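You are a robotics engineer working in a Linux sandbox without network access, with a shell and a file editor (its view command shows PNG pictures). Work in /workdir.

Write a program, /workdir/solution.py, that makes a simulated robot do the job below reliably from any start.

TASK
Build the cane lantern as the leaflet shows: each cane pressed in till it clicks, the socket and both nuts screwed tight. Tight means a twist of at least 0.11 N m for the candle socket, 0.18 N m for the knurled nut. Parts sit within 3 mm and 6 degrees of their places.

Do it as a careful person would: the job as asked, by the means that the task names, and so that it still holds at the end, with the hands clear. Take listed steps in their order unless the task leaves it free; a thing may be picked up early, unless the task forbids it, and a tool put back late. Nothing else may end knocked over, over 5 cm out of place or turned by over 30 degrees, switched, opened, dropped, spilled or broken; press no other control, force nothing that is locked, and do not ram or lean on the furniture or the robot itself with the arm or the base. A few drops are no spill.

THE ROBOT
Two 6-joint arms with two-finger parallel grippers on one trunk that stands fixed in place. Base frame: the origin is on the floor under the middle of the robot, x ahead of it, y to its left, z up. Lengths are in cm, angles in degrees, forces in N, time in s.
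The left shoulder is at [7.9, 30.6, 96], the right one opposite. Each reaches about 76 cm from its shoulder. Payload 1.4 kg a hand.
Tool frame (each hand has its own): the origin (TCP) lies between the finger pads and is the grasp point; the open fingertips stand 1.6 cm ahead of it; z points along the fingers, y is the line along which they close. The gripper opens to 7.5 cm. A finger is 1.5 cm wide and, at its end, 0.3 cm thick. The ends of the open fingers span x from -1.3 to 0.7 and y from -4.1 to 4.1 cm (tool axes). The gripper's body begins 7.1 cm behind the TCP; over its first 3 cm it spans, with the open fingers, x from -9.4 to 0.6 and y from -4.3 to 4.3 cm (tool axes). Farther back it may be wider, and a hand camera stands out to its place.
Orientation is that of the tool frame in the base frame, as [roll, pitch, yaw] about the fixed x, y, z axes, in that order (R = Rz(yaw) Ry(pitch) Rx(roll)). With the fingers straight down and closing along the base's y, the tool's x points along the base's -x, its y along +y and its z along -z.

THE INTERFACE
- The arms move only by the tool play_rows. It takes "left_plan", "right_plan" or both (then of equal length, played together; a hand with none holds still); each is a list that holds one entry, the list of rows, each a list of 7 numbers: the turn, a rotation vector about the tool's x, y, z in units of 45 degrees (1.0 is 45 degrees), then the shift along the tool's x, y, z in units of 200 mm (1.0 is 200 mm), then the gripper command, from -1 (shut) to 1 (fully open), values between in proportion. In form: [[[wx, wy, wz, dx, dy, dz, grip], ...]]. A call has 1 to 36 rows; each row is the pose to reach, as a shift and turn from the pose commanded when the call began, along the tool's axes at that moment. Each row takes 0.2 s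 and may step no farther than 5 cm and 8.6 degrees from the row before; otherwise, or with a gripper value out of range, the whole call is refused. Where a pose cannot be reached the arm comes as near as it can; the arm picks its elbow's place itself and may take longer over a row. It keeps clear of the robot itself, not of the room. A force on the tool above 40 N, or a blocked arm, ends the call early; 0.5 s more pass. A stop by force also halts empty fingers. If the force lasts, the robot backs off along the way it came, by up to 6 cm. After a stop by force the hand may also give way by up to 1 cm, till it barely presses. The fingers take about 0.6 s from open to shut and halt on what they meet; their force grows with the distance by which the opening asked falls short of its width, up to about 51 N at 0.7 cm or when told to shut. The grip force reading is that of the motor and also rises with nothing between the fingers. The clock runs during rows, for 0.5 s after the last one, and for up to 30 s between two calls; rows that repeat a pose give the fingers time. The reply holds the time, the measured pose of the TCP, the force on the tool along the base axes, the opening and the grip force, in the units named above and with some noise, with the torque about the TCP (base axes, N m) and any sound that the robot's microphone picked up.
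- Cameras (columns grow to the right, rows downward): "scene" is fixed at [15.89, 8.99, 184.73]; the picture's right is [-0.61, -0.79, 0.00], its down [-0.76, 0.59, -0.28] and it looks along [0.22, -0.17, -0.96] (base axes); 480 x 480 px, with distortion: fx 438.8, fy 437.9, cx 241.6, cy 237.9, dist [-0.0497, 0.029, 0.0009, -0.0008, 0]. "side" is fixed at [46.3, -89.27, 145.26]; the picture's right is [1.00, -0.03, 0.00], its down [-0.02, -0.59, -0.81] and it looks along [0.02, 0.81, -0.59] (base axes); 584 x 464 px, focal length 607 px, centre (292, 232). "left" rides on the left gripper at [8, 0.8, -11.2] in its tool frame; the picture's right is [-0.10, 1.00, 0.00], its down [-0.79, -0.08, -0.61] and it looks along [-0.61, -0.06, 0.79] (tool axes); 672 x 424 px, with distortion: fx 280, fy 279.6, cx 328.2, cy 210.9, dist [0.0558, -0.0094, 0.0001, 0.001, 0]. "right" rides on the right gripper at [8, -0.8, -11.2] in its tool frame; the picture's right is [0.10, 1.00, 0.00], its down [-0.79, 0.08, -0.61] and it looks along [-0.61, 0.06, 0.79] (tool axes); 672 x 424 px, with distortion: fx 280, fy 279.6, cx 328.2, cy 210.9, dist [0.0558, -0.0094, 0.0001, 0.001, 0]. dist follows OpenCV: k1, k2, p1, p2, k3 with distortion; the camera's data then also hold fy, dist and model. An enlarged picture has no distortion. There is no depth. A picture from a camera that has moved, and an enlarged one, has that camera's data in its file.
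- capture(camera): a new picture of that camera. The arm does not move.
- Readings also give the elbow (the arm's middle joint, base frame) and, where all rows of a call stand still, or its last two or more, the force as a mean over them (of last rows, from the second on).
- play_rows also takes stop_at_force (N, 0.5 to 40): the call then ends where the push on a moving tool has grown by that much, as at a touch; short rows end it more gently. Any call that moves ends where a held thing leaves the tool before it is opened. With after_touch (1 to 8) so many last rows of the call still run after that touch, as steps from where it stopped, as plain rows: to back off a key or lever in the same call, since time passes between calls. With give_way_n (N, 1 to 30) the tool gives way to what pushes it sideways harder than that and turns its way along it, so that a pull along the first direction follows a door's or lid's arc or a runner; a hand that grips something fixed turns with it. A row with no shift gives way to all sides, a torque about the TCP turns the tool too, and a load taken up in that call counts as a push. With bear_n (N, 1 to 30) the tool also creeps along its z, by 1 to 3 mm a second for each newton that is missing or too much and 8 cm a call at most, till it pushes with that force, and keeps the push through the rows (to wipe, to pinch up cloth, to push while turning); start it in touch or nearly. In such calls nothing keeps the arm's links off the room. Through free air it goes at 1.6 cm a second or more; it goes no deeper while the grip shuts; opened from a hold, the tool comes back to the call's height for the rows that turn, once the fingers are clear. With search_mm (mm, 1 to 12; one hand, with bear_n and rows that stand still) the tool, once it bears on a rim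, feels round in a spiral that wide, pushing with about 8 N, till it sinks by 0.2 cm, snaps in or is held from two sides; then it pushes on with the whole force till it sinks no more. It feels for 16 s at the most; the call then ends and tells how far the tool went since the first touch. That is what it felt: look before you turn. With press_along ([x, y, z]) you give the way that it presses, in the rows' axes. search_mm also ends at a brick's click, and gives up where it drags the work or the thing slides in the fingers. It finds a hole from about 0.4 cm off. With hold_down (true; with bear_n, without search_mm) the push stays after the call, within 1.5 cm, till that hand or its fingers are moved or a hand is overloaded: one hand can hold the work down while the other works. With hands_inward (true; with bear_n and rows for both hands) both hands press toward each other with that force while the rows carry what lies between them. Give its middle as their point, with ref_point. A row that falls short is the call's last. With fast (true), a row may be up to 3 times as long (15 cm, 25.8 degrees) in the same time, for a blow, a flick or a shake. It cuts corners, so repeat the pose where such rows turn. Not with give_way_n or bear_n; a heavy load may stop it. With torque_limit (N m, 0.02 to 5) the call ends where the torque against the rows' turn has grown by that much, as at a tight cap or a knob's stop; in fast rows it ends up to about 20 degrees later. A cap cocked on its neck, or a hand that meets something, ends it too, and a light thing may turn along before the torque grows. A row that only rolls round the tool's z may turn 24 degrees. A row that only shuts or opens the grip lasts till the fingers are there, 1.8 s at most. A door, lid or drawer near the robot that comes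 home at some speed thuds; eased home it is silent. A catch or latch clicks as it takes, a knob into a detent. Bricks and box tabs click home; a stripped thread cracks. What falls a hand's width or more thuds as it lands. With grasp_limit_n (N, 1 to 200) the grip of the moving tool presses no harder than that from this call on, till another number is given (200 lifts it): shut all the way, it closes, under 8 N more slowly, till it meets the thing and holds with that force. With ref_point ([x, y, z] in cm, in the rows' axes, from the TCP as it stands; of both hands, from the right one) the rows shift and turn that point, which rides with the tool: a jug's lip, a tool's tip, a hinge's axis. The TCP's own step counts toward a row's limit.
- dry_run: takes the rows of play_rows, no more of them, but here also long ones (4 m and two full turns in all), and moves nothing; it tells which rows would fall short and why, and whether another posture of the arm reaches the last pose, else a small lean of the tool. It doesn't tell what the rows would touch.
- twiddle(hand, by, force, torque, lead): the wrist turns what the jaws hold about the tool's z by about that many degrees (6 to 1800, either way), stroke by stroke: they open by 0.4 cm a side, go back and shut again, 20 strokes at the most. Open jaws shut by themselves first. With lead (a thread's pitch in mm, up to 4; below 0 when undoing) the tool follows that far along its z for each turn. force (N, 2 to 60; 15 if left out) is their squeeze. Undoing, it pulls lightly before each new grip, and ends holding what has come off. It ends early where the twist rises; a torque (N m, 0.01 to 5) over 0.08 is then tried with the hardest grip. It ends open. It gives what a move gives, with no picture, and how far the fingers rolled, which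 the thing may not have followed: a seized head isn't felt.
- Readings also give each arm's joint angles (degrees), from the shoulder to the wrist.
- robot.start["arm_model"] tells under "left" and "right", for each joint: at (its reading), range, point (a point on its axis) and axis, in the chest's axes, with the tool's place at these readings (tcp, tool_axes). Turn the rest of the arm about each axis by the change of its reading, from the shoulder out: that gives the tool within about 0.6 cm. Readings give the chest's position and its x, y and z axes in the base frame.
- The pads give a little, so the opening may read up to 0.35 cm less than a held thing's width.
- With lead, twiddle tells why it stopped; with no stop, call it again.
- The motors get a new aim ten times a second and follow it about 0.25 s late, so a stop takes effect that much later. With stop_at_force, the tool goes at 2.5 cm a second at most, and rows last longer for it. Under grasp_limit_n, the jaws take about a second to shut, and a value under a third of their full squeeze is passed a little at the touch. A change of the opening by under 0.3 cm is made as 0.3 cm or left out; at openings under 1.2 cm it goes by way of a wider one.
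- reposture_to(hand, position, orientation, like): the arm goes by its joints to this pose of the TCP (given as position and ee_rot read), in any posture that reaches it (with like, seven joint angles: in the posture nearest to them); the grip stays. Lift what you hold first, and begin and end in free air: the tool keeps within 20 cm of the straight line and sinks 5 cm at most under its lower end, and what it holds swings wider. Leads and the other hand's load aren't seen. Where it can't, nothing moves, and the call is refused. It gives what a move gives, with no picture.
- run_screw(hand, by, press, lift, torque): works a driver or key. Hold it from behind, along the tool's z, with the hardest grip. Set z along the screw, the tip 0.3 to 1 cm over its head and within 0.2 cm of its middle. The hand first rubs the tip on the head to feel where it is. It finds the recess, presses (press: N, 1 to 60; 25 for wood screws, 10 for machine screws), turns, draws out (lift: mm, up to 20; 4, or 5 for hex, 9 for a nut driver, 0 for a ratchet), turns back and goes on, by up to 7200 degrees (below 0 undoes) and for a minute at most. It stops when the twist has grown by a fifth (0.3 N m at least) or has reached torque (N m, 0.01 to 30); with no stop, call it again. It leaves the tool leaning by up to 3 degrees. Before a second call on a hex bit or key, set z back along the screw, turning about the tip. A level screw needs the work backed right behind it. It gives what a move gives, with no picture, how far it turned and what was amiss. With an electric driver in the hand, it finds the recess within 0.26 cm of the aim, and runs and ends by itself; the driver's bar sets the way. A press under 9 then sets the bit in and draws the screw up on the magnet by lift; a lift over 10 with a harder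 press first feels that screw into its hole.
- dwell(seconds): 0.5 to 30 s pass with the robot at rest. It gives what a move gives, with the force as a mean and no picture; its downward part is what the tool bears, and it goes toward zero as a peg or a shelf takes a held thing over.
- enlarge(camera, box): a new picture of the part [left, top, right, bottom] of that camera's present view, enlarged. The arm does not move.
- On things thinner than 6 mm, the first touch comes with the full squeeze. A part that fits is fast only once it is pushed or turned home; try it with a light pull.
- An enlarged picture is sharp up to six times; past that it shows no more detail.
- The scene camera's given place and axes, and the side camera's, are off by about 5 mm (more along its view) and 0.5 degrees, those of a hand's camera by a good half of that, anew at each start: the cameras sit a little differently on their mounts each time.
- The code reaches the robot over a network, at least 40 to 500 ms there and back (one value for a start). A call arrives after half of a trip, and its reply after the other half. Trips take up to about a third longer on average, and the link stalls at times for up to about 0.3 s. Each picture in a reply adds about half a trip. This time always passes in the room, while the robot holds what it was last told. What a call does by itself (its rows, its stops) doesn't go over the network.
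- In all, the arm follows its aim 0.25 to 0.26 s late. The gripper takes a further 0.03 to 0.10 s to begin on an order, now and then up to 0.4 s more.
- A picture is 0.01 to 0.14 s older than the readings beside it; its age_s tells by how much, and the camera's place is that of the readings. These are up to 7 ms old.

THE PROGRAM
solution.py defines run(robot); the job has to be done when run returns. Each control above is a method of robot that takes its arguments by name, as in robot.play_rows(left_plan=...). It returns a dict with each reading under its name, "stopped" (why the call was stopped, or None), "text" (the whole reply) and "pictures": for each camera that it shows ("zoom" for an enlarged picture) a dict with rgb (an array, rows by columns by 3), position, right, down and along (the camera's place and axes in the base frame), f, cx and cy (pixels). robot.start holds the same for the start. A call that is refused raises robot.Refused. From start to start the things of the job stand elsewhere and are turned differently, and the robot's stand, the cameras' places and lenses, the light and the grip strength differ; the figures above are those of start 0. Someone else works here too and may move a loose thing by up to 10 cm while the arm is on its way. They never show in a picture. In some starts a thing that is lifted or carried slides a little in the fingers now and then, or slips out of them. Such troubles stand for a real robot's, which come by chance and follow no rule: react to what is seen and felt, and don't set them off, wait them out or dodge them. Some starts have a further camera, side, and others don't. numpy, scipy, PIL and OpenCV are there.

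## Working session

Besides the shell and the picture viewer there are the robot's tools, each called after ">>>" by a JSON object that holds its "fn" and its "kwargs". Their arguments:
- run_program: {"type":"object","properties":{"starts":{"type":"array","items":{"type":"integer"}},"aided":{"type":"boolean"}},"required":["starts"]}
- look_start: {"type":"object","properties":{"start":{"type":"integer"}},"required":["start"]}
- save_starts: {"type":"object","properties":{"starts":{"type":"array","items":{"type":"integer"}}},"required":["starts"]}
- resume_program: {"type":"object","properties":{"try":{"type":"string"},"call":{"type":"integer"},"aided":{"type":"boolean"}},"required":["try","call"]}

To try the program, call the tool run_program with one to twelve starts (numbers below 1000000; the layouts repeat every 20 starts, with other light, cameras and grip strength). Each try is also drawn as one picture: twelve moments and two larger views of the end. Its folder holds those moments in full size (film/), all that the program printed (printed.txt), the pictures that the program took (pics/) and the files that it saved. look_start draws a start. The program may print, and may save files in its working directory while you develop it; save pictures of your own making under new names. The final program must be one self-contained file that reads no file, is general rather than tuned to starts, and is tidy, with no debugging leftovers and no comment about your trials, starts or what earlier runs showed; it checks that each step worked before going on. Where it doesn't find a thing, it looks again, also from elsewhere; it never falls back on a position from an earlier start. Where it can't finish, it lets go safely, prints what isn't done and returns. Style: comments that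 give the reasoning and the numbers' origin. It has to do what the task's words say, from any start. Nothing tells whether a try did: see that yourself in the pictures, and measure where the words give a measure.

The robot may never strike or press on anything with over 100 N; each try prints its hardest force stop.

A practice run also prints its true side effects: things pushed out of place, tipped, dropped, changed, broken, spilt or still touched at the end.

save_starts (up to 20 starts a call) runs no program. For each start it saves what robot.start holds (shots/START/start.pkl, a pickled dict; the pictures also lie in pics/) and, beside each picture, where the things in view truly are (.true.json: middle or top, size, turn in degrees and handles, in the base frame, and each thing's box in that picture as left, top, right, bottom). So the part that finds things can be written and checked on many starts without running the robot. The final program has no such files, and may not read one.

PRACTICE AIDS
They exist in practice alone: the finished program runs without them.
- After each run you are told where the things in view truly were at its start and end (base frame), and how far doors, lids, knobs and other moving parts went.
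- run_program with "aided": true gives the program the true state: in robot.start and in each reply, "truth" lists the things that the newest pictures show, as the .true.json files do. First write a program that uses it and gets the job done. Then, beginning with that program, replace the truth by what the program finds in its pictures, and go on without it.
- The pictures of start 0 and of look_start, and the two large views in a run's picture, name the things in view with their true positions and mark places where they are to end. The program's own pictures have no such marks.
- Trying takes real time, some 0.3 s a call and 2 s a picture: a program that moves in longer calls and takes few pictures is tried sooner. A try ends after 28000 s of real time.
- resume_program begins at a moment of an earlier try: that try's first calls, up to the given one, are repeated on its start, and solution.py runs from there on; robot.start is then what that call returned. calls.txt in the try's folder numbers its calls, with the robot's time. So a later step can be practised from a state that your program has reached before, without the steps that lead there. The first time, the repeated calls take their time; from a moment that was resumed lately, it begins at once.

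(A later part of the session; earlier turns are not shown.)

```bash
cd /workdir; cat src/a_geom.py src/b_parts.py src/c_view.py src/d_fit.py
```

```text
"""Build the cane lantern: socket, candle, glass, twelve canes, ring and two nuts.

Lengths are in cm and angles in degrees unless a name says otherwise.  Poses are 4x4 matrices in the base
frame.  The scene camera finds the parts to about a centimetre.  Everything finer is seen by the hand that does
the work, by fitting a part's outline to an enlarged picture shortly before it is taken or put down.
"""
from collections import namedtuple
from contextlib import contextmanager
from functools import lru_cache
from itertools import product

import cv2
import numpy as np
from scipy.ndimage import gaussian_filter1d
from scipy.spatial import ConvexHull

UP = np.array([0.0, 0.0, 1.0])


class Setback(Exception):
    """A step did not work; whoever catches this looks again and has another go."""


class Lost(Setback):
    """A thing is not where it was last seen, so the whole table has to be looked over."""

    def __init__(self, name):
        super().__init__('the %s is not where it was' % name)
        self.name = name


# ---------------------------------------------------------------- geometry

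def rot(vector):
    """The rotation matrix of a rotation vector in degrees."""
    return cv2.Rodrigues(np.radians(np.asarray(vector, float)))[0]


def rotvec(R):
    return np.degrees(cv2.Rodrigues(np.ascontiguousarray(R))[0].ravel())


def squared_up(M):
    """The rotation nearest to a matrix of rounded axes."""
    U, _, V = np.linalg.svd(M)
    return U @ V


def frame(position=(0, 0, 0), R=None):
    T = np.eye(4)
    T[:3, 3] = position
    if R is not None:
        T[:3, :3] = R
    return T


def inv(T):
    return frame(-T[:3, :3].T @ T[:3, 3], T[:3, :3].T)


def carried(T, points):
    return np.asarray(points, float) @ T[:3, :3].T + T[:3, 3]


def nudged(T, step):
    """T shifted by step[:3] and turned about its own origin by step[3:], both along the base axes."""
    return frame(T[:3, 3] + step[:3], rot(step[3:6]) @ T[:3, :3])


def gap_to(T, goal):
    """The step that nudges T onto goal."""
    return np.r_[goal[:3, 3] - T[:3, 3], rotvec(goal[:3, :3] @ T[:3, :3].T)]


def raised(T, height):
    return frame(T[:3, 3] + height * UP, T[:3, :3])


def upright(position, yaw=0.0):
    return frame(position, rot(yaw * UP))


def bearing(vector):
    return np.degrees(np.arctan2(vector[1], vector[0]))


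def toward(angle):
    a = np.radians(angle)
    return np.stack([np.cos(a), np.sin(a), 0 * a], -1)


def wrapped(angle, period=360.0):
    return (angle + period / 2) % period - period / 2


def tilt_of(T):
    return np.degrees(np.arccos(np.clip(T[2, 2], -1, 1)))


def flat_distance(a, b):
    return np.linalg.norm((np.asarray(a) - b)[..., :2], axis=-1)


def hand_pose(position, heading, lean=0.0):
    """Fingers down and closing level, leaning forward by lean; the camera looks along heading."""
    return frame(position, rot(heading * UP) @ rot([0, -lean, 0]) @ np.diag([-1.0, 1.0, -1.0]))


def heading_of(T):
    return bearing(T[:3, 1]) - 90


# ---------------------------------------------------------------- the parts

# Pictures are turned into three tones (see tones_of).  A material is the mix of them that steps down by about 1
# from a part to what lies behind it.
WOOD = (1.2, 0.0, 0.0)
BRASS = (0.0, 4.0, 0.0)
WAX = (4.0, 0.0, 0.7)
PANE = (-1.0, 35.0, 0.0)
SHADE = (0.0, 0.0, -1.5)
NOTHING = (0.0, 0.0, 0.0)


class Shape:
    """A part as upright barrels (x, y, radius, bottom, top, material) and holes (x, y, radius, z, material).

    The origin is the middle of its underside.  Screens are barrels that hide edges but are not fitted.  A rack
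    also has a wooden block (length, width, height).
    """

    def __init__(self, barrels=(), holes=(), screens=(), block=None):
        self.barrels, self.holes, self.screens, self.block = list(barrels), list(holes), list(screens), block

    def __add__(self, other):
        return Shape(self.barrels + other.barrels, self.holes + other.holes, self.screens + other.screens, self.block)

    def at(self, offset):
        x, y, z = offset
        shifted = [[(a + x, b + y, r, low + z, high + z, m) for a, b, r, low, high, m in group]
                   for group in (self.barrels, self.screens)]
        return Shape(shifted[0], [(a + x, b + y, r, h + z, m) for a, b, r, h, m in self.holes], shifted[1])

    def as_screen(self):
        return Shape(screens=self.barrels + self.screens)

    @property
    def radius(self):
        return max(np.hypot(x, y) + r for x, y, r, *_ in self.barrels)

    @property
    def height(self):
        return max(barrel[4] for barrel in self.barrels)

    def hull(self, margin, levels=2):
        """Points round the part, with a margin, less than a cane's width apart."""
        return np.vstack([[x, y, z] + (r + margin) * toward(np.linspace(0, 360, max(12, int(8 * r)), endpoint=False))
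                          for x, y, r, low, high, _ in self.barrels for z in np.linspace(low, high, levels)])


# Sizes were measured in enlarged pictures.  Foot and ring share 14 stations; the posts stand at 0 and 7.
PLATE_RADIUS, RING_BORE, STATION_RADIUS = 7.8, 4.6, 6.2
FOOT_TOP, STUD_TOP, RING_HEIGHT, POST_SHOULDER, POST_TOP = 1.8, 2.62, 1.4, 7.6, 10.0
CANE_RADIUS, CANE_LENGTH, CANE_SEAT = 0.45, 8.2, 0.6  # a cane ends as high above the table in rack and foot
RACK_TOP, RACK_PITCH, RACK_SIZE = 2.55, 3.8, (23.8, 3.0)
STATION_ANGLES = np.arange(14) * 360 / 14
STATIONS = STATION_RADIUS * toward(STATION_ANGLES)
POSTS = (0, 7)
HOLES = [k for k in range(14) if k not in POSTS]

# The outlines end where the chamfers begin, a little short of the faces.
POST = Shape([(0, 0, 0.64, FOOT_TOP, POST_SHOULDER, BRASS), (0, 0, 0.39, POST_SHOULDER, POST_TOP - 0.05, BRASS)])
PLATE = Shape([(0, 0, 7.78, 0.2, FOOT_TOP - 0.15, WOOD)], screens=[(0, 0, 0.4, FOOT_TOP, STUD_TOP, BRASS)])
BARE_FOOT = PLATE + POST.at(STATIONS[0]) + POST.at(STATIONS[7])
FOOT_HOLE = Shape(holes=[(0, 0, 0.45, FOOT_TOP - 0.05, SHADE)])
FOOT = sum((FOOT_HOLE.at(STATIONS[k]) for k in HOLES), BARE_FOOT)
RING = Shape([(0, 0, 7.78, 0.1, RING_HEIGHT - 0.1, WOOD)],
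             [(x, y, 0.49, RING_HEIGHT - 0.15, SHADE) for x, y, _ in STATIONS])
CANE = Shape([(0, 0, CANE_RADIUS, 0.22, CANE_LENGTH - 0.22, WOOD)])
SOCKET = Shape([(0, 0, 2.39, 0, 0.23, BRASS), (0, 0, 1.38, 0.4, 2.95, BRASS)])
CANDLE = Shape([(0, 0, 1.1, 0, 3.35, WAX)])
GLASS = Shape([(0, 0, 2.78, 0, 7.6, PANE)])
NUT = Shape([(0, 0, 1.27, 0.1, 1.2, BRASS), (0, 0, 0.7, 1.2, 1.65, BRASS)])

RACK_PLACES = np.array([[(k - 2.5) * RACK_PITCH, 0, CANE_SEAT] for k in range(6)])


def rack_with(places):
    """A rack with canes in these of its six places.  For what it hides, its block is a row of screens."""
    block = Shape(screens=[(x, 0, 1.6, 0, RACK_TOP, WOOD) for x in np.linspace(-10.6, 10.6, 15)], block=(*RACK_SIZE, RACK_TOP))
    empty = Shape(holes=[(0, 0, 0.48, RACK_TOP - CANE_SEAT, SHADE)])
    return sum(((CANE if k in places else empty).at(place) for k, place in enumerate(RACK_PLACES)), block)


FULL_RACK = rack_with(range(6))

# How a part is taken: the height of the fingertips on it, its width there, the opening that clears it, the squeeze
# and its weight (N); where it is pinched, from which headings, and the turn after which it looks the same.
# The foot is carried by a post and the ring by its wall, both with the pads across the lever of their weight.
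Grasp = namedtuple('Grasp', 'tip width opening force weight pinch headings period', defaults=[np.zeros(3), (0,), 0])
GRASPS = {'foot': Grasp(5.6, 1.3, 3.2, 200, 4.0, STATIONS[0], (90, 65, 115, -90, -65, -115), 180),
          'ring': Grasp(0.3, 3.2, 4.6, 200, 1.0, STATIONS[0], (90, -90), 360 / 14),
          'socket': Grasp(1.3, 2.8, 4.2, 30, 0.8), 'candle': Grasp(2.2, 2.2, 3.8, 15, 0.1),
          'glass': Grasp(5.4, 5.6, 7.5, 15, 0.8), 'nut': Grasp(0.45, 2.6, 4.0, 30, 0.5),
          'cane': Grasp(6.5, 0.9, 2.2, 200, 0.0)}

# How a part goes onto the lantern: its seat's height over the table, how far above that it would land on a miss
# (mouth), and how far above it a light push leaves it once it has gone in (rest).  twist is the least that the
# task calls tight, in N m.
Fitting = namedtuple('Fitting', 'seat mouth rest twist', defaults=[0])
FITTINGS = {'socket': Fitting(FOOT_TOP, STUD_TOP - FOOT_TOP, 0.37, 0.11), 'candle': Fitting(FOOT_TOP + 1.45, 1.55, 0.0),
             'glass': Fitting(FOOT_TOP, 0.4, 0.0), 'cane': Fitting(CANE_SEAT, FOOT_TOP - CANE_SEAT, 0.1),
             'ring': Fitting(POST_SHOULDER, POST_TOP - POST_SHOULDER, 0.0),
             'nut': Fitting(POST_SHOULDER + RING_HEIGHT, 1.0, 0.75, 0.18)}
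INTO_RACK = Fitting(CANE_SEAT, RACK_TOP - CANE_SEAT, 0.0)


def kind_of(name):
    return name.split()[0]


def grasp_of(name):
    return GRASPS[kind_of(name)]

# ---------------------------------------------------------------- pictures

class View:
    """A picture with its camera."""

    def __init__(self, picture, pose=None):
        self.rgb = picture.get('rgb')
        self.pose = self.stated_pose(picture) if pose is None else pose
        self.f = np.array([picture['f'], picture.get('fy', picture['f'])], float)
        self.centre = np.array([picture['cx'], picture['cy']], float)
        self.dist = np.array(picture.get('dist', [0] * 5), float)
        self.size = np.array(self.rgb.shape[1::-1])
        self.fingers = []  # corner points of each finger, if the camera rides on a hand
        self._tones = None

    @staticmethod
    def stated_pose(picture):
        axes = np.array([picture['right'], picture['down'], picture['along']], float).T
        return frame(picture['position'], squared_up(axes))

    @property
    def tones(self):
        if self._tones is None:
            self._tones = tones_of(cv2.GaussianBlur(self.rgb.astype(np.float32), (0, 0), 1.0))
        return self._tones

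    def project(self, points):
        X = (np.asarray(points, float) - self.pose[:3, 3]) @ self.pose[:3, :3]
        depth = np.maximum(X[..., 2], 0.5)
        x, y = X[..., 0] / depth, X[..., 1] / depth
        if self.dist.any():
            k1, k2, p1, p2, k3 = self.dist
            r = np.minimum(x * x + y * y, 2.5)  # beyond the picture's corners the polynomial would fold back
            g = 1 + r * (k1 + r * (k2 + r * k3))
            x, y = x * g + 2 * p1 * x * y + p2 * (r + 2 * x * x), y * g + p1 * (r + 2 * y * y) + 2 * p2 * x * y
        return np.stack([x, y], -1) * self.f + self.centre

    def shows(self, pixels, margin=0):
        return np.all((pixels >= margin) & (pixels <= self.size - 1 - margin), axis=-1)

    def covered(self, pixels):
        """Which pixels show a finger."""
        hidden = np.zeros(len(pixels), bool)
        for corners in self.fingers:
            sides = ConvexHull(self.project(corners)).equations
            hidden |= np.all(pixels @ sides[:, :2].T + sides[:, 2] < 0, 1)
        return hidden

    def pixels_per_cm(self, point):
        return self.f[0] / max((point - self.pose[:3, 3]) @ self.pose[:3, 2], 1.0)

    def box_round(self, points):
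        """The part of the picture that holds these points, or None if they are out of sight."""
        pixels = self.project(points)
        low, high = np.maximum(pixels.min(0), 0), np.minimum(pixels.max(0), self.size)
        return [int(v) for v in np.r_[low, high]] if np.all(high - low > 12) else None


WARM, GREEN, LIGHT = 0, 1, 2


def tones_of(rgb):
    """Log colour ratios, which shade and exposure hardly change, and log brightness.

    Against the blue-grey table WARM is about +1 for wood and brass and +0.2 for the candle.  GREEN is about
    +0.3 for brass, -0.05 for wood and +0.03 for the glass.
    """
    r, g, b = np.log(np.moveaxis(rgb, -1, 0) + 8)
    return np.stack([r - b, g - (r + b) / 2, (r + g) / 2], -1).astype(np.float32)


def sampled(image, pixels):
    pixels = pixels.astype(np.float32)
    return cv2.remap(image, pixels[..., 0], pixels[..., 1], cv2.INTER_LINEAR, borderMode=cv2.BORDER_REPLICATE)


# ---------------------------------------------------------------- fitting a part's outline to a picture

def ray_hits(eye, points, barrel, margin):
    """Where the rays from eye through points enter a barrel: 1 at the point itself, inf for a miss."""
    x, y, radius, low, high = barrel[:5]
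    start, ray = eye[:2] - [x, y], points - eye
    a, b = np.sum(ray[:, :2] ** 2, 1) + 1e-9, ray[:, :2] @ start
    square = b * b - a * (start @ start - (radius + margin) ** 2)
    half = np.sqrt(np.maximum(square, 0)) / a
    levels = (np.array([[low - margin], [high + margin]]) - eye[2]) / (ray[:, 2] + 1e-9)
    enter, leave = np.maximum(-b / a - half, levels.min(0)), np.minimum(-b / a + half, levels.max(0))
    return np.where((square > 0) & (enter < leave), enter, np.inf)


def block_outline(half, eye):
    """The edges of a block, of these half sizes, that lie between a face that eye sees and one that it does not."""
    middle, axes = half[2] * UP, np.eye(3)
    for axis, first, second in product(range(3), (-1, 1), (-1, 1)):
        faces = np.array([first * axes[axis - 1], second * axes[axis - 2]])
        facing = faces @ (eye - middle) > np.abs(faces) @ half
        if facing[0] != facing[1]:
            points = middle + faces.sum(0) * half + np.arange(0.2 - half[axis], half[axis], 0.25)[:, None] * axes[axis]
            yield points, 0 * points + axes[axis], 0 * points + faces.sum(0)


def outline(shape, eye):
    """Points on the edges that are seen from eye, with their tangents, outward directions and materials."""
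    def circle(x, y, radius, z):
        out = toward(np.linspace(0, 360, int(np.clip(30 * radius, 20, 120)), endpoint=False))
        return [x, y, z] + radius * out, np.cross(UP, out), out

    edges = []
    for index, (x, y, radius, low, high, material) in enumerate(shape.barrels):
        for z, side in ((high, -1), (low, 1)):  # from above, the far half of the top and the near half of the base
            points, along, out = circle(x, y, radius, z)
            seen = side * np.sum((eye - points) * out, 1) > 0
            edges.append((points[seen], along[seen], out[seen], material, index))
        distance = flat_distance(eye, [x, y, 0])
        heights = np.arange(low + 0.1, high, 0.2)[:, None]
        for side in (-1, 1) if distance > radius else ():
            out = toward(bearing(eye - [x, y, 0]) + side * np.degrees(np.arccos(radius / distance)))
            points = [x, y, 0] + radius * out + heights * UP
            edges.append((points, 0 * points + UP, 0 * points + out, material, index))
    edges += [(*circle(*hole[:4]), hole[4], -1) for hole in shape.holes]
    if shape.block:
        edges += [(*edge, WOOD, -1) for edge in block_outline(np.array(shape.block) / 2, eye)]

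    points, along, out = (np.vstack([edge[k] for edge in edges]) for k in range(3))
    materials = np.vstack([np.tile(edge[3], (len(edge[0]), 1)) for edge in edges])
    owner = np.concatenate([np.full(len(edge[0]), edge[4]) for edge in edges])
    seen = np.ones(len(points), bool)
    for index, barrel in enumerate(shape.barrels + shape.screens):
        in_front = ray_hits(eye, points, barrel, 0.1) < 0.96
        alike = (owner >= 0) & np.all(materials == barrel[5], 1) & (ray_hits(eye, points, barrel, 0.05) < np.inf)
        seen &= (owner == index) | ~(in_front | alike)
    return points[seen], along[seen], out[seen], materials[seen]


class Fit:
    """The pose at which a shape matches a picture, starting from a guess that may be reach cm off.

    spread holds how far the pose may be expected to differ from the guess: three shifts and three turns, along
    and about the axes of the frame `about` (the part's own if none is given).  support is the share of the
    outline in sight that has an edge on it.
    """

    def __init__(self, view, shape, guess, spread, reach, about=None):
        self.view, self.shape, self.guess, self.spread = view, shape, guess, np.array(spread, float)
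        self.about = guess if about is None else about
        self.step = np.zeros(6)
        self.scale = view.pixels_per_cm(carried(guess, shape.height / 2 * UP))
        self.support, self.count = 0.0, 0
        if not self.trace():
            return
        span = min(reach, 0.25 + reach / 5)
        if reach > span:
            self.adjust(self.normals @ self.best_shift(reach), np.ones(self.count), reach)
        for span in (span, span, max(span / 2, 0.15), 0.15, 0.1):
            if not self.trace():
                return
            self.adjust(*self.find_edges(span), span / 4)
        if self.trace():
            offsets, weights = self.find_edges(0.2)
            self.on_edge = (weights > 0.5) & (np.abs(offsets) < 0.8 + 0.05 * self.scale)
            self.support = self.on_edge.mean()

    def pose_at(self, step):
        return self.about @ frame(step[:3], rot(step[3:])) @ inv(self.about) @ self.guess

    @property
    def pose(self):
        return self.pose_at(self.step)

    def trace(self):
        """Project the outline at the present pose; False if too little of it is in sight."""
        view, pose = self.view, self.pose
        points, along, out, materials = outline(self.shape, carried(inv(pose), view.pose[:3, 3]))
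        pixels, ahead, outside = (view.project(carried(pose, points + 0.01 * d)) for d in (0, along, out))
        normals = (ahead - pixels)[:, ::-1] * [1, -1]
        normals /= np.linalg.norm(normals, axis=1)[:, None] + 1e-12
        normals *= np.sign(np.sum(normals * (outside - pixels), 1))[:, None]
        seen = view.shows(pixels, 4) & ~view.covered(pixels)
        self.points, self.pixels, self.normals, self.materials = points[seen], pixels[seen], normals[seen], materials[seen]
        self.count = seen.sum()
        return self.count >= 12

    def best_shift(self, reach):
        """The shift in the picture that puts most of the outline on edges, tried in a shrunken copy."""
        shrink = min(1.0, (3 + 8 / reach) / self.scale)
        small = cv2.GaussianBlur(cv2.resize(self.view.tones, None, fx=shrink, fy=shrink, interpolation=cv2.INTER_AREA), (0, 0), 1)
        steps = np.arange(-int(reach * self.scale * shrink), int(reach * self.scale * shrink) + 1)
        shifts = np.stack(np.meshgrid(steps, steps), -1).reshape(-1, 2)
        places = (self.pixels[:, None] + 0.5) * shrink - 0.5 + shifts
        drop = sampled(small, places - self.normals[:, None]) - sampled(small, places + self.normals[:, None])
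        score = np.clip(np.einsum('nsc,nc->ns', drop, self.materials), -0.1, 0.5).mean(0)
        return shifts[np.argmax(score * (1 - 0.1 * np.sum(shifts ** 2, 1) / steps[-1] ** 2))] / shrink

    def find_edges(self, span):
        """How many pixels outward of each outline point the clearest edge lies, and a weight for it."""
        blur = max(1.0, 0.025 * self.scale, 0.1 * span * self.scale)
        pitch = blur / 3
        rim = 8  # samples at either end that only feed the smoothing
        half = int(span * self.scale / pitch) + 1
        offsets = np.arange(-half - rim, half + rim + 1) * pitch
        line = self.pixels[:, None] + self.normals[:, None] * offsets[:, None]
        beside = self.normals[:, None, ::-1] * [1, -1] * blur
        tones = np.mean([sampled(self.view.tones, line + k * beside) for k in (-1.5, 0, 1.5)], 0)
        profile = np.einsum('nsc,nc->ns', tones, self.materials)
        drop = -gaussian_filter1d(profile, 3, order=1)[:, rim:-rim] * 3 * np.hypot(1, 1.4 / blur) * np.sqrt(2 * np.pi)
        offsets = offsets[rim:-rim]
        peak = np.argmax((drop * (1 - 0.5 * (offsets / offsets[-1]) ** 2))[:, 1:-1], 1) + 1
        before, top, after = (drop[np.arange(len(peak)), peak + k] for k in (-1, 0, 1))
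        between = np.clip((before - after) / np.minimum(2 * (before - 2 * top + after), -1e-9), -1, 1)
        return offsets[peak] + between * pitch, np.clip(top / 0.3, 0, 1) ** 2

    def adjust(self, offsets, weights, tolerance):
        """Move the pose so that the outline goes out by offsets, heeding misses beyond tolerance (cm) less."""
        def misses(step):
            moved = self.view.project(carried(self.pose_at(step), self.points)) - self.pixels
            return (np.sum(moved * self.normals, 1) - offsets) / self.scale

        # Neighbouring points err alike, so the whole outline counts as 20 measurements of 0.03 cm each.
        worth = weights * 20 / self.count / max(0.03, tolerance / 2) ** 2
        for _ in range(4):
            miss = misses(self.step)
            slopes = np.stack([misses(self.step + 0.01 * unit) - miss for unit in np.eye(6)], 1) / 0.01
            weighted = slopes.T * worth / (1 + (miss / tolerance) ** 2)
            self.step = self.step - np.linalg.solve(weighted @ slopes + np.diag(self.spread ** -2),
                                                    weighted @ miss + self.step / self.spread ** 2)
```

```bash
cd /workdir; cat src/e_arm.py src/f_survey.py
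```

```text
# ---------------------------------------------------------------- one arm

JOINTS = [0, 1, 3, 4, 5, 6]  # the third of the seven listed joints never moves
SPRINGS = np.radians([80, 80, 80, 10, 10, 10])  # N m per degree that a joint lags, from pressing on a table
MID_POSTURE = np.array([20.0, 35, 85, 55, 90, 0])  # the joint angles over the middle of the table
FULL_OPENING = 7.5
PINCH = np.array([0, 0, 1.0])  # parts are taken with their axis through this point, 0.6 behind the fingertips


def pinching(point, heading, lean):
    """The hand pose that has an upright axis between the pads and the fingers' lowest corner level with point."""
    above = 0.6 * (np.cos(np.radians(lean)) + abs(np.sin(np.radians(lean))))
    return hand_pose(point + above * UP, heading, lean) @ frame(-PINCH)


# A finger in slices: z in the tool frame, x of its back edge (the front edge is at 0.6), and its inner and outer
# faces as distances from the pad.  The ends are from the robot's description, the rest is from pictures.
FINGER = np.array([[1.6, -0.6, 0.0, 0.3], [-0.7, -2.55, 0.0, 0.7], [-4.9, -6.2, 0.5, 2.2], [-7.1, -9.4, 0.8, 2.4]])


def finger_corners(opening, side, margin):
    return np.array([[x, side * (opening / 2 + y), z + margin] for z, back, inner, outer in FINGER
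                     for x in (back - margin, 0.6 + margin) for y in (inner - margin, outer + margin)])


@lru_cache(None)
def hand_points(opening):
    """Points on fingers, body and camera, in the tool frame."""
    points = []
    for z in np.arange(1.6, -7.2, -0.58):
        back, inner, outer = (np.interp(-z, -FINGER[:, 0], FINGER[:, k]) for k in (1, 2, 3))
        points += [[x, side * (opening / 2 + y), z] for x in np.linspace(back, 0.6, 3 + int(-back))
                   for y in (inner, outer) for side in (-1, 1)]
    points += [[x, y, -7.1] for x in np.linspace(-9.4, 0.6, 9) for y in np.linspace(-4.3, 4.3, 8)]
    points += [[x, y, -10.1] for x in (-9.4, 0.6) for y in np.linspace(-4.3, 4.3, 8)]
    points += [[x, y, -11.2] + 1.6 * side * axis for x, y in ((8, -0.8), (8, 0.8)) for axis in np.eye(3) for side in (-1, 1)]
    points += [[x, 0, -11.2] for x in (2, 3.5, 5)]
    return np.array(points)


class Arm:
    """Moves one arm to true poses.

    The readings are off by some degrees: each joint has an offset that changes slowly with its angle and load.
    Once the offsets and the camera's seat are known, poses are converted between "as read" and "true" both ways.
    """

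    def __init__(self, robot, side):
        self.robot, self.side = robot, side
        start, model = robot.start, robot.start['arm_model'][side]
        chest = frame(start['chest position'], squared_up(np.array(start['chest axes']).T))
        self.rest = np.array(model['at'])[JOINTS]
        self.limits = np.array(model['range'], float)[JOINTS]
        self.pivots = carried(chest, np.array(model['point'])[JOINTS])
        self.axes = np.array(model['axis'])[JOINTS] @ chest[:3, :3].T
        self.axes /= np.linalg.norm(self.axes, axis=1)[:, None]
        self.rest_tool = chest @ frame(model['tcp'], squared_up(np.array(model['tool_axes']).T))
        self.shoulder = self.pivots[0]
        self.outward = np.sign(self.shoulder[1])
        self.offset_terms = np.zeros((4, 6))
        self.opening = FULL_OPENING
        self.middle = 0.0  # the y at which the fingers really meet, learned from looking at what they hold
        self.name = None  # the part between the fingers
        self.load, self.held = None, None  # once it is lifted: its shape, and its pose in the tool frame
        self.origin = None  # the poses of hand and part where it was taken
        self.weight = 0.0
        self.trail = np.zeros(6)
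        self.heard = ''
        self.take_readings(start)
        self.command = self.read.copy()
        self.lens = start['pictures'][side]
        # The camera's seat is from the robot's description; the places stated with pictures are some mm off.
        axes = np.array([[-0.098 * self.outward, 0.995, 0], [-0.787, -0.078 * self.outward, -0.612],
                         [-0.609, -0.060 * self.outward, 0.791]])
        self.stated_seat = frame([8, 0.8 * self.outward, -11.2], squared_up(axes.T))
        self.seat = self.stated_seat.copy()

    # Kinematics

    def forward(self, q):
        """The tool's pose, and its Jacobian in cm and degrees per degree."""
        R, t, axes, pivots = np.eye(3), np.zeros(3), [], []
        for axis, pivot, angle in zip(self.axes, self.pivots, q - self.rest):
            axes.append(R @ axis)
            pivots.append(R @ pivot + t)
            turn = rot(axis * angle)
            t, R = t + R @ (pivot - turn @ pivot), R @ turn
        T = frame(t, R) @ self.rest_tool
        return T, np.vstack([np.radians(np.cross(axes, T[:3, 3] - pivots)).T, np.transpose(axes)])

    def solve(self, T):
        """Joint angles for a pose, and how far (cm, or 3 degrees) they fall short of it."""
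        swing = bearing(T[:3, 3] - self.shoulder)
        q = np.r_[swing * self.axes[0, 2], MID_POSTURE[1:]]
        seed, jacobian = self.forward(q)
        q[5] = wrapped(heading_of(T) - heading_of(seed)) * np.sign(jacobian[5, 5])
        weight = np.array([1, 1, 1, 0.35, 0.35, 0.35])
        for _ in range(30):
            q = np.clip(q, *self.limits.T)
            now, jacobian = self.forward(q)
            miss, jacobian = gap_to(now, T) * weight, jacobian * weight[:, None]
            if np.linalg.norm(miss) < 0.003:
                break
            step = np.linalg.solve(jacobian.T @ jacobian + 1e-4 * np.eye(6), jacobian.T @ miss)
            q = q + step * min(1, 25 / np.abs(step).max())
        return q, np.linalg.norm(miss)

    def slack(self, T):
        """Degrees left to the nearest joint stop, less 2 for the model's error; negative out of reach."""
        q, miss = self.solve(T)
        if miss > 0.05:
            return -miss
        q = q - self.offsets(q)
        room = np.minimum(q - self.limits[:, 0], self.limits[:, 1] - q)
        # The elbow is straight at about 15 degrees, and a nearly straight arm is hard to steer.  The other bounds
        # keep upper arm, forearm and hand off the trunk, as dry runs show it.
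        nearest = flat_distance(carried(T, [[8, 0, -11.2], [-9, 0, -8], [0, 0, -20]]), np.zeros(3)).min()
        return min(room.min() - 2, q[2] - 24, 2 * min(66 - q[0], q[1] + 22, 143 - q[2] - max(q[0] - 5, 0) / 2), 4 * (nearest - 19))

    def offset_basis(self, q):
        """What a joint's offset may follow: nothing, its angle (twice), and the lever that gravity has on it."""
        angle = np.radians(q - MID_POSTURE)
        return np.array([np.ones(6), np.sin(angle), np.cos(angle) - 1, 3 * self.forward(q)[1][2]])

    def offsets(self, q):
        return np.sum(self.offset_terms * self.offset_basis(q), 0)

    def as_true(self, read, q):
        return self.forward(q + self.offsets(q))[0] @ inv(self.forward(q)[0]) @ read

    def as_read(self, T):
        q = self.solve(T)[0]
        return self.forward(q - self.offsets(q - self.offsets(q)))[0] @ inv(self.forward(q)[0]) @ T

    def sprung(self, command, force, point):
        """The command that, with the tool held at the given one, exerts force (N) at a point of the tool frame."""
        q = self.solve(command)[0]
        now, jacobian = self.forward(q)
        moment = np.cross(now[:3, :3] @ point, force)
        torques = (np.degrees(jacobian[:3]).T @ force + jacobian[3:].T @ moment) / 100
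        return self.forward(q + torques / SPRINGS)[0] @ inv(now) @ command

    def command_for(self, goal):
        command = self.as_read(goal)
        return command if self.load is None else self.sprung(command, self.weight * UP, self.held[:3, 3])

    # Readings

    def take_readings(self, reply):
        roll, pitch, yaw = reply[self.side + '_ee_rot']
        self.read = frame(reply[self.side + '_position'], rot([0, 0, yaw]) @ rot([0, pitch, 0]) @ rot([roll, 0, 0]))
        self.q = np.array(reply[self.side + '_joint angles'])[JOINTS]
        self.width = reply[self.side + '_width']
        self.twist = reply[self.side + '_moment'][2]
        self.heard += reply.get('heard') or ''
        self.reply = reply

    @property
    def pose(self):
        return self.as_true(self.read, self.q)

    def bulk(self):
        """Points on the hand and on what it holds, in the tool frame."""
        points = hand_points(round(max(self.opening, self.width), 1))
        return points if self.load is None else np.vstack([points, carried(self.held, self.load.hull(0))])

    def look(self, points=None):
        """A picture from the hand's camera at its true pose, enlarged round the points if some are given."""
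        box = None if points is None else self.view_from(self.pose, self.width).box_round(points)
        if box is None:
            picture = self.robot.capture(camera=self.side)['pictures'][self.side]
        else:
            picture = self.robot.enlarge(camera=self.side, box=box)['pictures']['zoom']
        return self.view_from(self.pose, self.width, picture)

    def view_from(self, pose, opening, picture=None):
        view = View(picture or self.lens, pose @ self.seat)
        view.fingers = [carried(pose, finger_corners(opening, side, 0.2)) for side in (-1, 1)]
        return view

    # Moves

    def play(self, commands, openings=None, **options):
        """Play commands (poses as read), one a row, with the opening asked in each row.  False if it was stopped."""
        openings = [self.opening] * len(commands) if openings is None else openings
        for first in range(0, len(commands), 36):
            part = commands[first:first + 36]
            steps = [inv(self.command) @ T for T in part]
            rows = [np.r_[rotvec(s[:3, :3]) / 45, s[:3, 3] / 20, 2 * w / FULL_OPENING - 1].tolist()
                    for s, w in zip(steps, openings[first:])]
            self.take_readings(self.robot.play_rows(**{self.side + '_plan': [rows]}, **options))
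            self.command, self.opening = part[-1], openings[first + len(part) - 1]
            fell_short = 'out of reach' in self.reply['text'] and np.linalg.norm((self.read - self.command)[:3, 3]) > 1.5
            if self.reply['stopped'] or fell_short:
                self.command = self.read.copy()
                return False
        return True

    @staticmethod
    def line(start, goal, speed):
        """Rows along a straight line, at speed in cm/s; a row lasts 0.2 s and may turn by 8.6 degrees."""
        gap = gap_to(start, goal)
        count = int(max(1, np.ceil(np.linalg.norm(gap[:3]) / (0.2 * speed)), np.ceil(np.linalg.norm(gap[3:]) / 8)))
        return [nudged(start, gap * k / count) for k in range(1, count + 1)]

    def sweep(self, start, goal, speed):
        """Rows that turn all joints evenly, which keeps clear of their stops, lifted where that way would sag."""
        (a, _), (b, _) = self.solve(start), self.solve(goal)
        ends = [gap_to(self.forward(q)[0], T) for q, T in ((a, start), (b, goal))]
        way = [nudged(self.forward(a + (b - a) * s)[0], ends[0] * (1 - s) + ends[1] * s) for s in np.linspace(0, 1, 201)]
        gaps = np.array([gap_to(*pair) for pair in zip(way, way[1:])])
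        effort = np.cumsum(np.maximum(np.linalg.norm(gaps[:, :3], axis=1) / (0.2 * speed), np.linalg.norm(gaps[:, 3:], axis=1) / 7))
        count, rows = int(np.ceil(effort[-1])), []
        for k in 1 + np.searchsorted(effort, effort[-1] * np.arange(1, count) / max(count, 1)):
            sag = np.interp(k, [0, 200], [start[2, 3], goal[2, 3]]) - way[k][2, 3]
            while sag > 0.3 and self.solve(raised(way[k], sag + 0.3))[1] > 0.01:
                sag -= 0.5
            rows.append(raised(way[k], max(sag, 0)))
        return rows + [goal]

    def run_rows(self, commands):
        if not self.play(commands):
            raise Setback('a move was cut short')

    def move(self, *goals, speed=16.0, opening=None):
        """Go through true poses and let the arm come to rest.  Short or upright stretches are straight."""
        rows = [self.command]
        for goal in map(self.command_for, goals):
            gap = gap_to(rows[-1], goal)
            straight = np.linalg.norm(gap[:2]) < 4 and np.linalg.norm(gap[3:]) < 10
            rows += (self.line if straight else self.sweep)(rows[-1], goal, speed)
        if opening is not None:
            self.opening = opening
        self.trail = np.r_[0, 0, 0.25, 0, 0, 0]  # friction keeps a slowly sinking hand this far above its command
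        self.run_rows(rows[1:] + rows[-1:] * (2 + int(speed / 6)))

    @property
    def tip(self):
        """The frame on the tool that is steered: the load's underside, or else the point between the pads."""
        return frame(PINCH) if self.load is None else frame(self.held[:3, 3])

    def aimed(self, goal):
        """The command for a true pose that allows for the way the tool trails its commands."""
        return nudged(self.command_for(goal) @ self.tip, -self.trail) @ inv(self.tip)

    def steer(self, goal, learn=True):
        """A slow, short move.  Returns how far aside it ends, and in free air makes up half of that next time:
        the joints stick and slip by about a millimetre, so that a full correction would overshoot."""
        target = self.aimed(goal)
        self.run_rows(self.line(self.command, target, 3) + [target])
        miss = gap_to(goal @ self.tip, self.pose @ self.tip)
        if learn:
            self.trail = self.trail + 0.5 * miss
        return np.linalg.norm(miss[:2])

    def settle(self, goal, within=0.08):
        for _ in range(5):
            if self.steer(goal) < within:
                break

    def press(self, goal, force):
        """Push the load, which is stopped at goal, straight down with a force in N."""
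        target = self.sprung(self.aimed(goal), -force * UP, self.tip[:3, 3])
        self.run_rows(self.line(self.command, target, 3) + [target] * 3)

    def grip(self, opening, force=None):
        options = {} if force is None else {'grasp_limit_n': force}
        self.play([self.command] * 2, [opening] * 2, **options)

# ---------------------------------------------------------------- finding the parts with the scene camera

class TopView:
    """The table as seen from straight above, pieced together from enlarged pictures of the scene camera."""

    CELL = 0.25
    LEVEL = 1.2  # drawn for this height above the table, about the middle of the flat parts

    def __init__(self, views, table, shoulders):
        self.eye, self.table = views[0].pose[:3, 3], table
        x, y = np.meshgrid(np.arange(15, 95, self.CELL), np.arange(-70, 70, self.CELL), indexing='ij')
        self.grid = np.stack([x, y, 0 * x + table + self.LEVEL], -1)
        tones, depth = np.zeros(self.grid.shape, np.float32), np.zeros(x.shape)
        for view in views:
            pixels = view.project(self.grid)
            inside = np.minimum(pixels, view.size - 1 - pixels).min(-1).clip(0, 10) * view.f[0]
            better = inside > depth
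            tones[better] = sampled(cv2.GaussianBlur(view.tones, (0, 0), 1.0), pixels)[better]
            depth[better] = inside[better]

        middle = (depth > 0) & (np.abs(x - 55) < 18) & (np.abs(y) < 45)  # most of this is bare table
        self.warm, self.green, self.light = np.moveaxis(tones - np.median(tones[middle], 0), -1, 0)
        plain = (depth > 0) & (np.abs(self.warm) < 0.07) & (np.abs(self.green) < 0.04) & (np.abs(self.light) < 0.45)
        _, labels, stats, _ = cv2.connectedComponentsWithStats(self.opened(plain, 1.5), connectivity=4)
        self.top = self.filled(labels == 1 + np.argmax(stats[1:, cv2.CC_STAT_AREA]))
        self.in_sight = depth > 0
        self.timber = (self.warm > 0.35) & self.top
        self.brass = self.timber & (self.green > 0.075)
        self.unclaimed = self.top.copy()
        self.likely = np.min([flat_distance(self.grid, s) for s in shoulders], 0) < 76  # the arms' reach

    def opened(self, mask, size):
        return cv2.morphologyEx(mask.astype(np.uint8), cv2.MORPH_OPEN, np.ones([int(size / self.CELL) | 1] * 2))

    @staticmethod
    def filled(mask):
        hull = cv2.convexHull(cv2.findNonZero(mask.astype(np.uint8)))
        return cv2.fillConvexPoly(np.zeros(mask.shape, np.uint8), hull, 1) > 0

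    def distance_to(self, mask):
        return cv2.distanceTransform((~mask).astype(np.uint8), cv2.DIST_L2, 5) * self.CELL

    def along_ray(self, points, height):
        """Where the camera's rays through these points pass a height above the table."""
        ray = np.asarray(points, float) - self.eye
        return self.eye + ray * (self.table + height - self.eye[2]) / ray[..., 2:]

    def cells(self, points):
        """The (column, row) at which points are drawn."""
        return (self.along_ray(points, self.LEVEL) - self.grid[0, 0])[..., 1::-1] / self.CELL

    def bare(self, points):
        """Whether points at the table's height lie on its top and in front of the leaflet."""
        return sampled((self.top & self.likely).astype(np.float32), self.cells(points)[None])[0]

    def mean_over(self, image, region):
        """At each cell, the mean of the image over a region of offsets (x, y) from it."""
        span = np.arange(-15, 15.01, self.CELL)
        kernel = region(*np.meshgrid(span, span, indexing='ij')).astype(np.float32)
        return cv2.filter2D(image.astype(np.float32), -1, kernel / kernel.sum(), borderType=cv2.BORDER_CONSTANT)

    def band(self, image, inner, outer):
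        return self.mean_over(image, lambda x, y: (np.hypot(x, y) >= inner) & (np.hypot(x, y) < outer))

    def best(self, score, least, shape, height=LEVEL):
        """The place on the table with the highest score, which is then claimed; None if it is under least."""
        score = np.where(self.unclaimed & self.likely, cv2.GaussianBlur(score, (0, 0), 1), -np.inf)
        cell = np.unravel_index(np.argmax(score), score.shape)
        if score[cell] < least:
            return None
        pose = upright(np.r_[self.along_ray(self.grid[cell], height)[:2], self.table])
        self.claim(shape, pose)
        return pose

    def claim(self, shape, pose):
        drawn = np.zeros(self.top.shape, np.uint8)
        for barrel in shape.barrels + shape.screens:
            corners = self.cells(carried(pose, Shape([barrel]).hull(0.5)))
            cv2.fillConvexPoly(drawn, cv2.convexHull(np.int32(np.round(corners))), 1)
        self.unclaimed &= drawn == 0

    def rack(self, side):
        length, width = np.array(RACK_SIZE) / 2
        inside = self.mean_over(self.timber, lambda x, y: (np.abs(x) < length) & (np.abs(y) < width))
        around = self.mean_over(self.timber, lambda x, y: (np.abs(x) < length + 2) & (np.abs(y) < width + 1.5))
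        return self.best(np.where(self.grid[..., 1] * side > 0, 1.5 * inside - around, 0), 0.55, FULL_RACK)

    def foot(self, shape):
        inside = np.minimum(self.band(self.timber, 2, RING_BORE), self.band(self.timber, RING_BORE, PLATE_RADIUS))
        pose = self.best(inside - self.band(self.timber, PLATE_RADIUS, PLATE_RADIUS + 1.5), 0.5, Shape(), 0.8)
        if pose is None:
            return None
        posts = (STATIONS[list(POSTS), None] + np.linspace(2.5, 9, 14)[:, None] * UP)
        brass = cv2.GaussianBlur(self.brass.astype(np.float32), (0, 0), 2)
        turned = [pose @ upright(0, yaw) for yaw in range(0, 180, 2)]
        pose = max(turned, key=lambda T: sampled(brass, self.cells(carried(T, posts))).sum())
        self.claim(shape, pose)
        return pose

    def ring(self):
        timber = self.timber & self.unclaimed
        score = (self.band(timber, RING_BORE, PLATE_RADIUS) - self.band(timber, 0, RING_BORE)
                 - 0.5 * self.band(timber, PLATE_RADIUS, PLATE_RADIUS + 1.5))
        return self.best(score, 0.6, RING, 0.7)

    def leave_out_leaflets(self):
        """The leaflet's drawings pass for parts.  They are the large wooden patches left, and all behind them."""
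        timber = cv2.morphologyEx((self.timber & self.unclaimed).astype(np.uint8), cv2.MORPH_CLOSE, np.ones((5, 5)))
        _, labels, stats, _ = cv2.connectedComponentsWithStats(self.opened(timber, 1.0))
        wooden = np.bincount(labels.ravel(), ~self.brass.ravel()) * self.CELL ** 2
        drawings = (wooden > 15)[labels] & (labels > 0)
        self.likely &= self.distance_to(np.logical_or.accumulate(drawings, 0)) > 2.5

    def brass_disc(self, shape, height):
        """A socket or a nut.  The other kit's washer lies between them in size, so the rim must be where it belongs."""
        brass, radius = self.brass & self.unclaimed, shape.radius
        clear = self.band(self.in_sight & ~brass, radius + 0.2, radius + 0.7)
        return self.best(self.band(brass, 0, radius - 0.1) + clear - 1, 0.55, shape, height)

    def drab(self):
        """The cells that hold no strong colour."""
        return self.distance_to((np.abs(self.warm) > 0.4) | (np.abs(self.green) > 0.07) | ~self.top) > 0.6

    def candle(self):
        """A pale spot that, unlike the leaflet's paper, stands out from the table on every side."""
        pale = self.drab() * (self.warm + 0.15 * self.light.clip(0))
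        sides = [self.mean_over(pale, lambda x, y, d=d: np.hypot(x - d[0], y - d[1]) < 0.8)
                 for d in 3 * toward(np.arange(0, 360, 45))]
        return self.best(self.band(pale, 0, 1.9) - np.max(sides, 0), 0.03, CANDLE, CANDLE.height / 2)

    def glass(self):
        """Only its wall shows, faintly green: rings at several heights, each drawn where the camera sees it."""
        usable = self.drab() & self.unclaimed
        tint = usable * self.green.clip(-0.01, 0.03)
        wall, share = (self.band(image, GLASS.radius - 0.5, GLASS.radius) for image in (tint, usable))
        places = [self.cells(self.grid + (z - self.LEVEL) * UP) for z in np.linspace(0.5, 7.1, 7)]
        wall, share = (np.mean([sampled(image, place) for place in places], 0) for image in (wall, share))
        return self.best(wall / np.maximum(share, 0.6) - self.band(tint, 6, 9), 0.011, GLASS)

    def other_things(self):
        """Barrels over whatever else stands on the table, as tall as the other kit's pegs."""
        odd = self.opened((np.abs(self.warm) > 0.15) & self.unclaimed & (self.distance_to(~self.top) > 1), 1.0)
        lattice = (slice(None, None, 6),) * 2
        return [(x, y, 1.0, self.table, self.table + 10) for x, y, _ in self.grid[lattice][odd[lattice] > 0]]
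```

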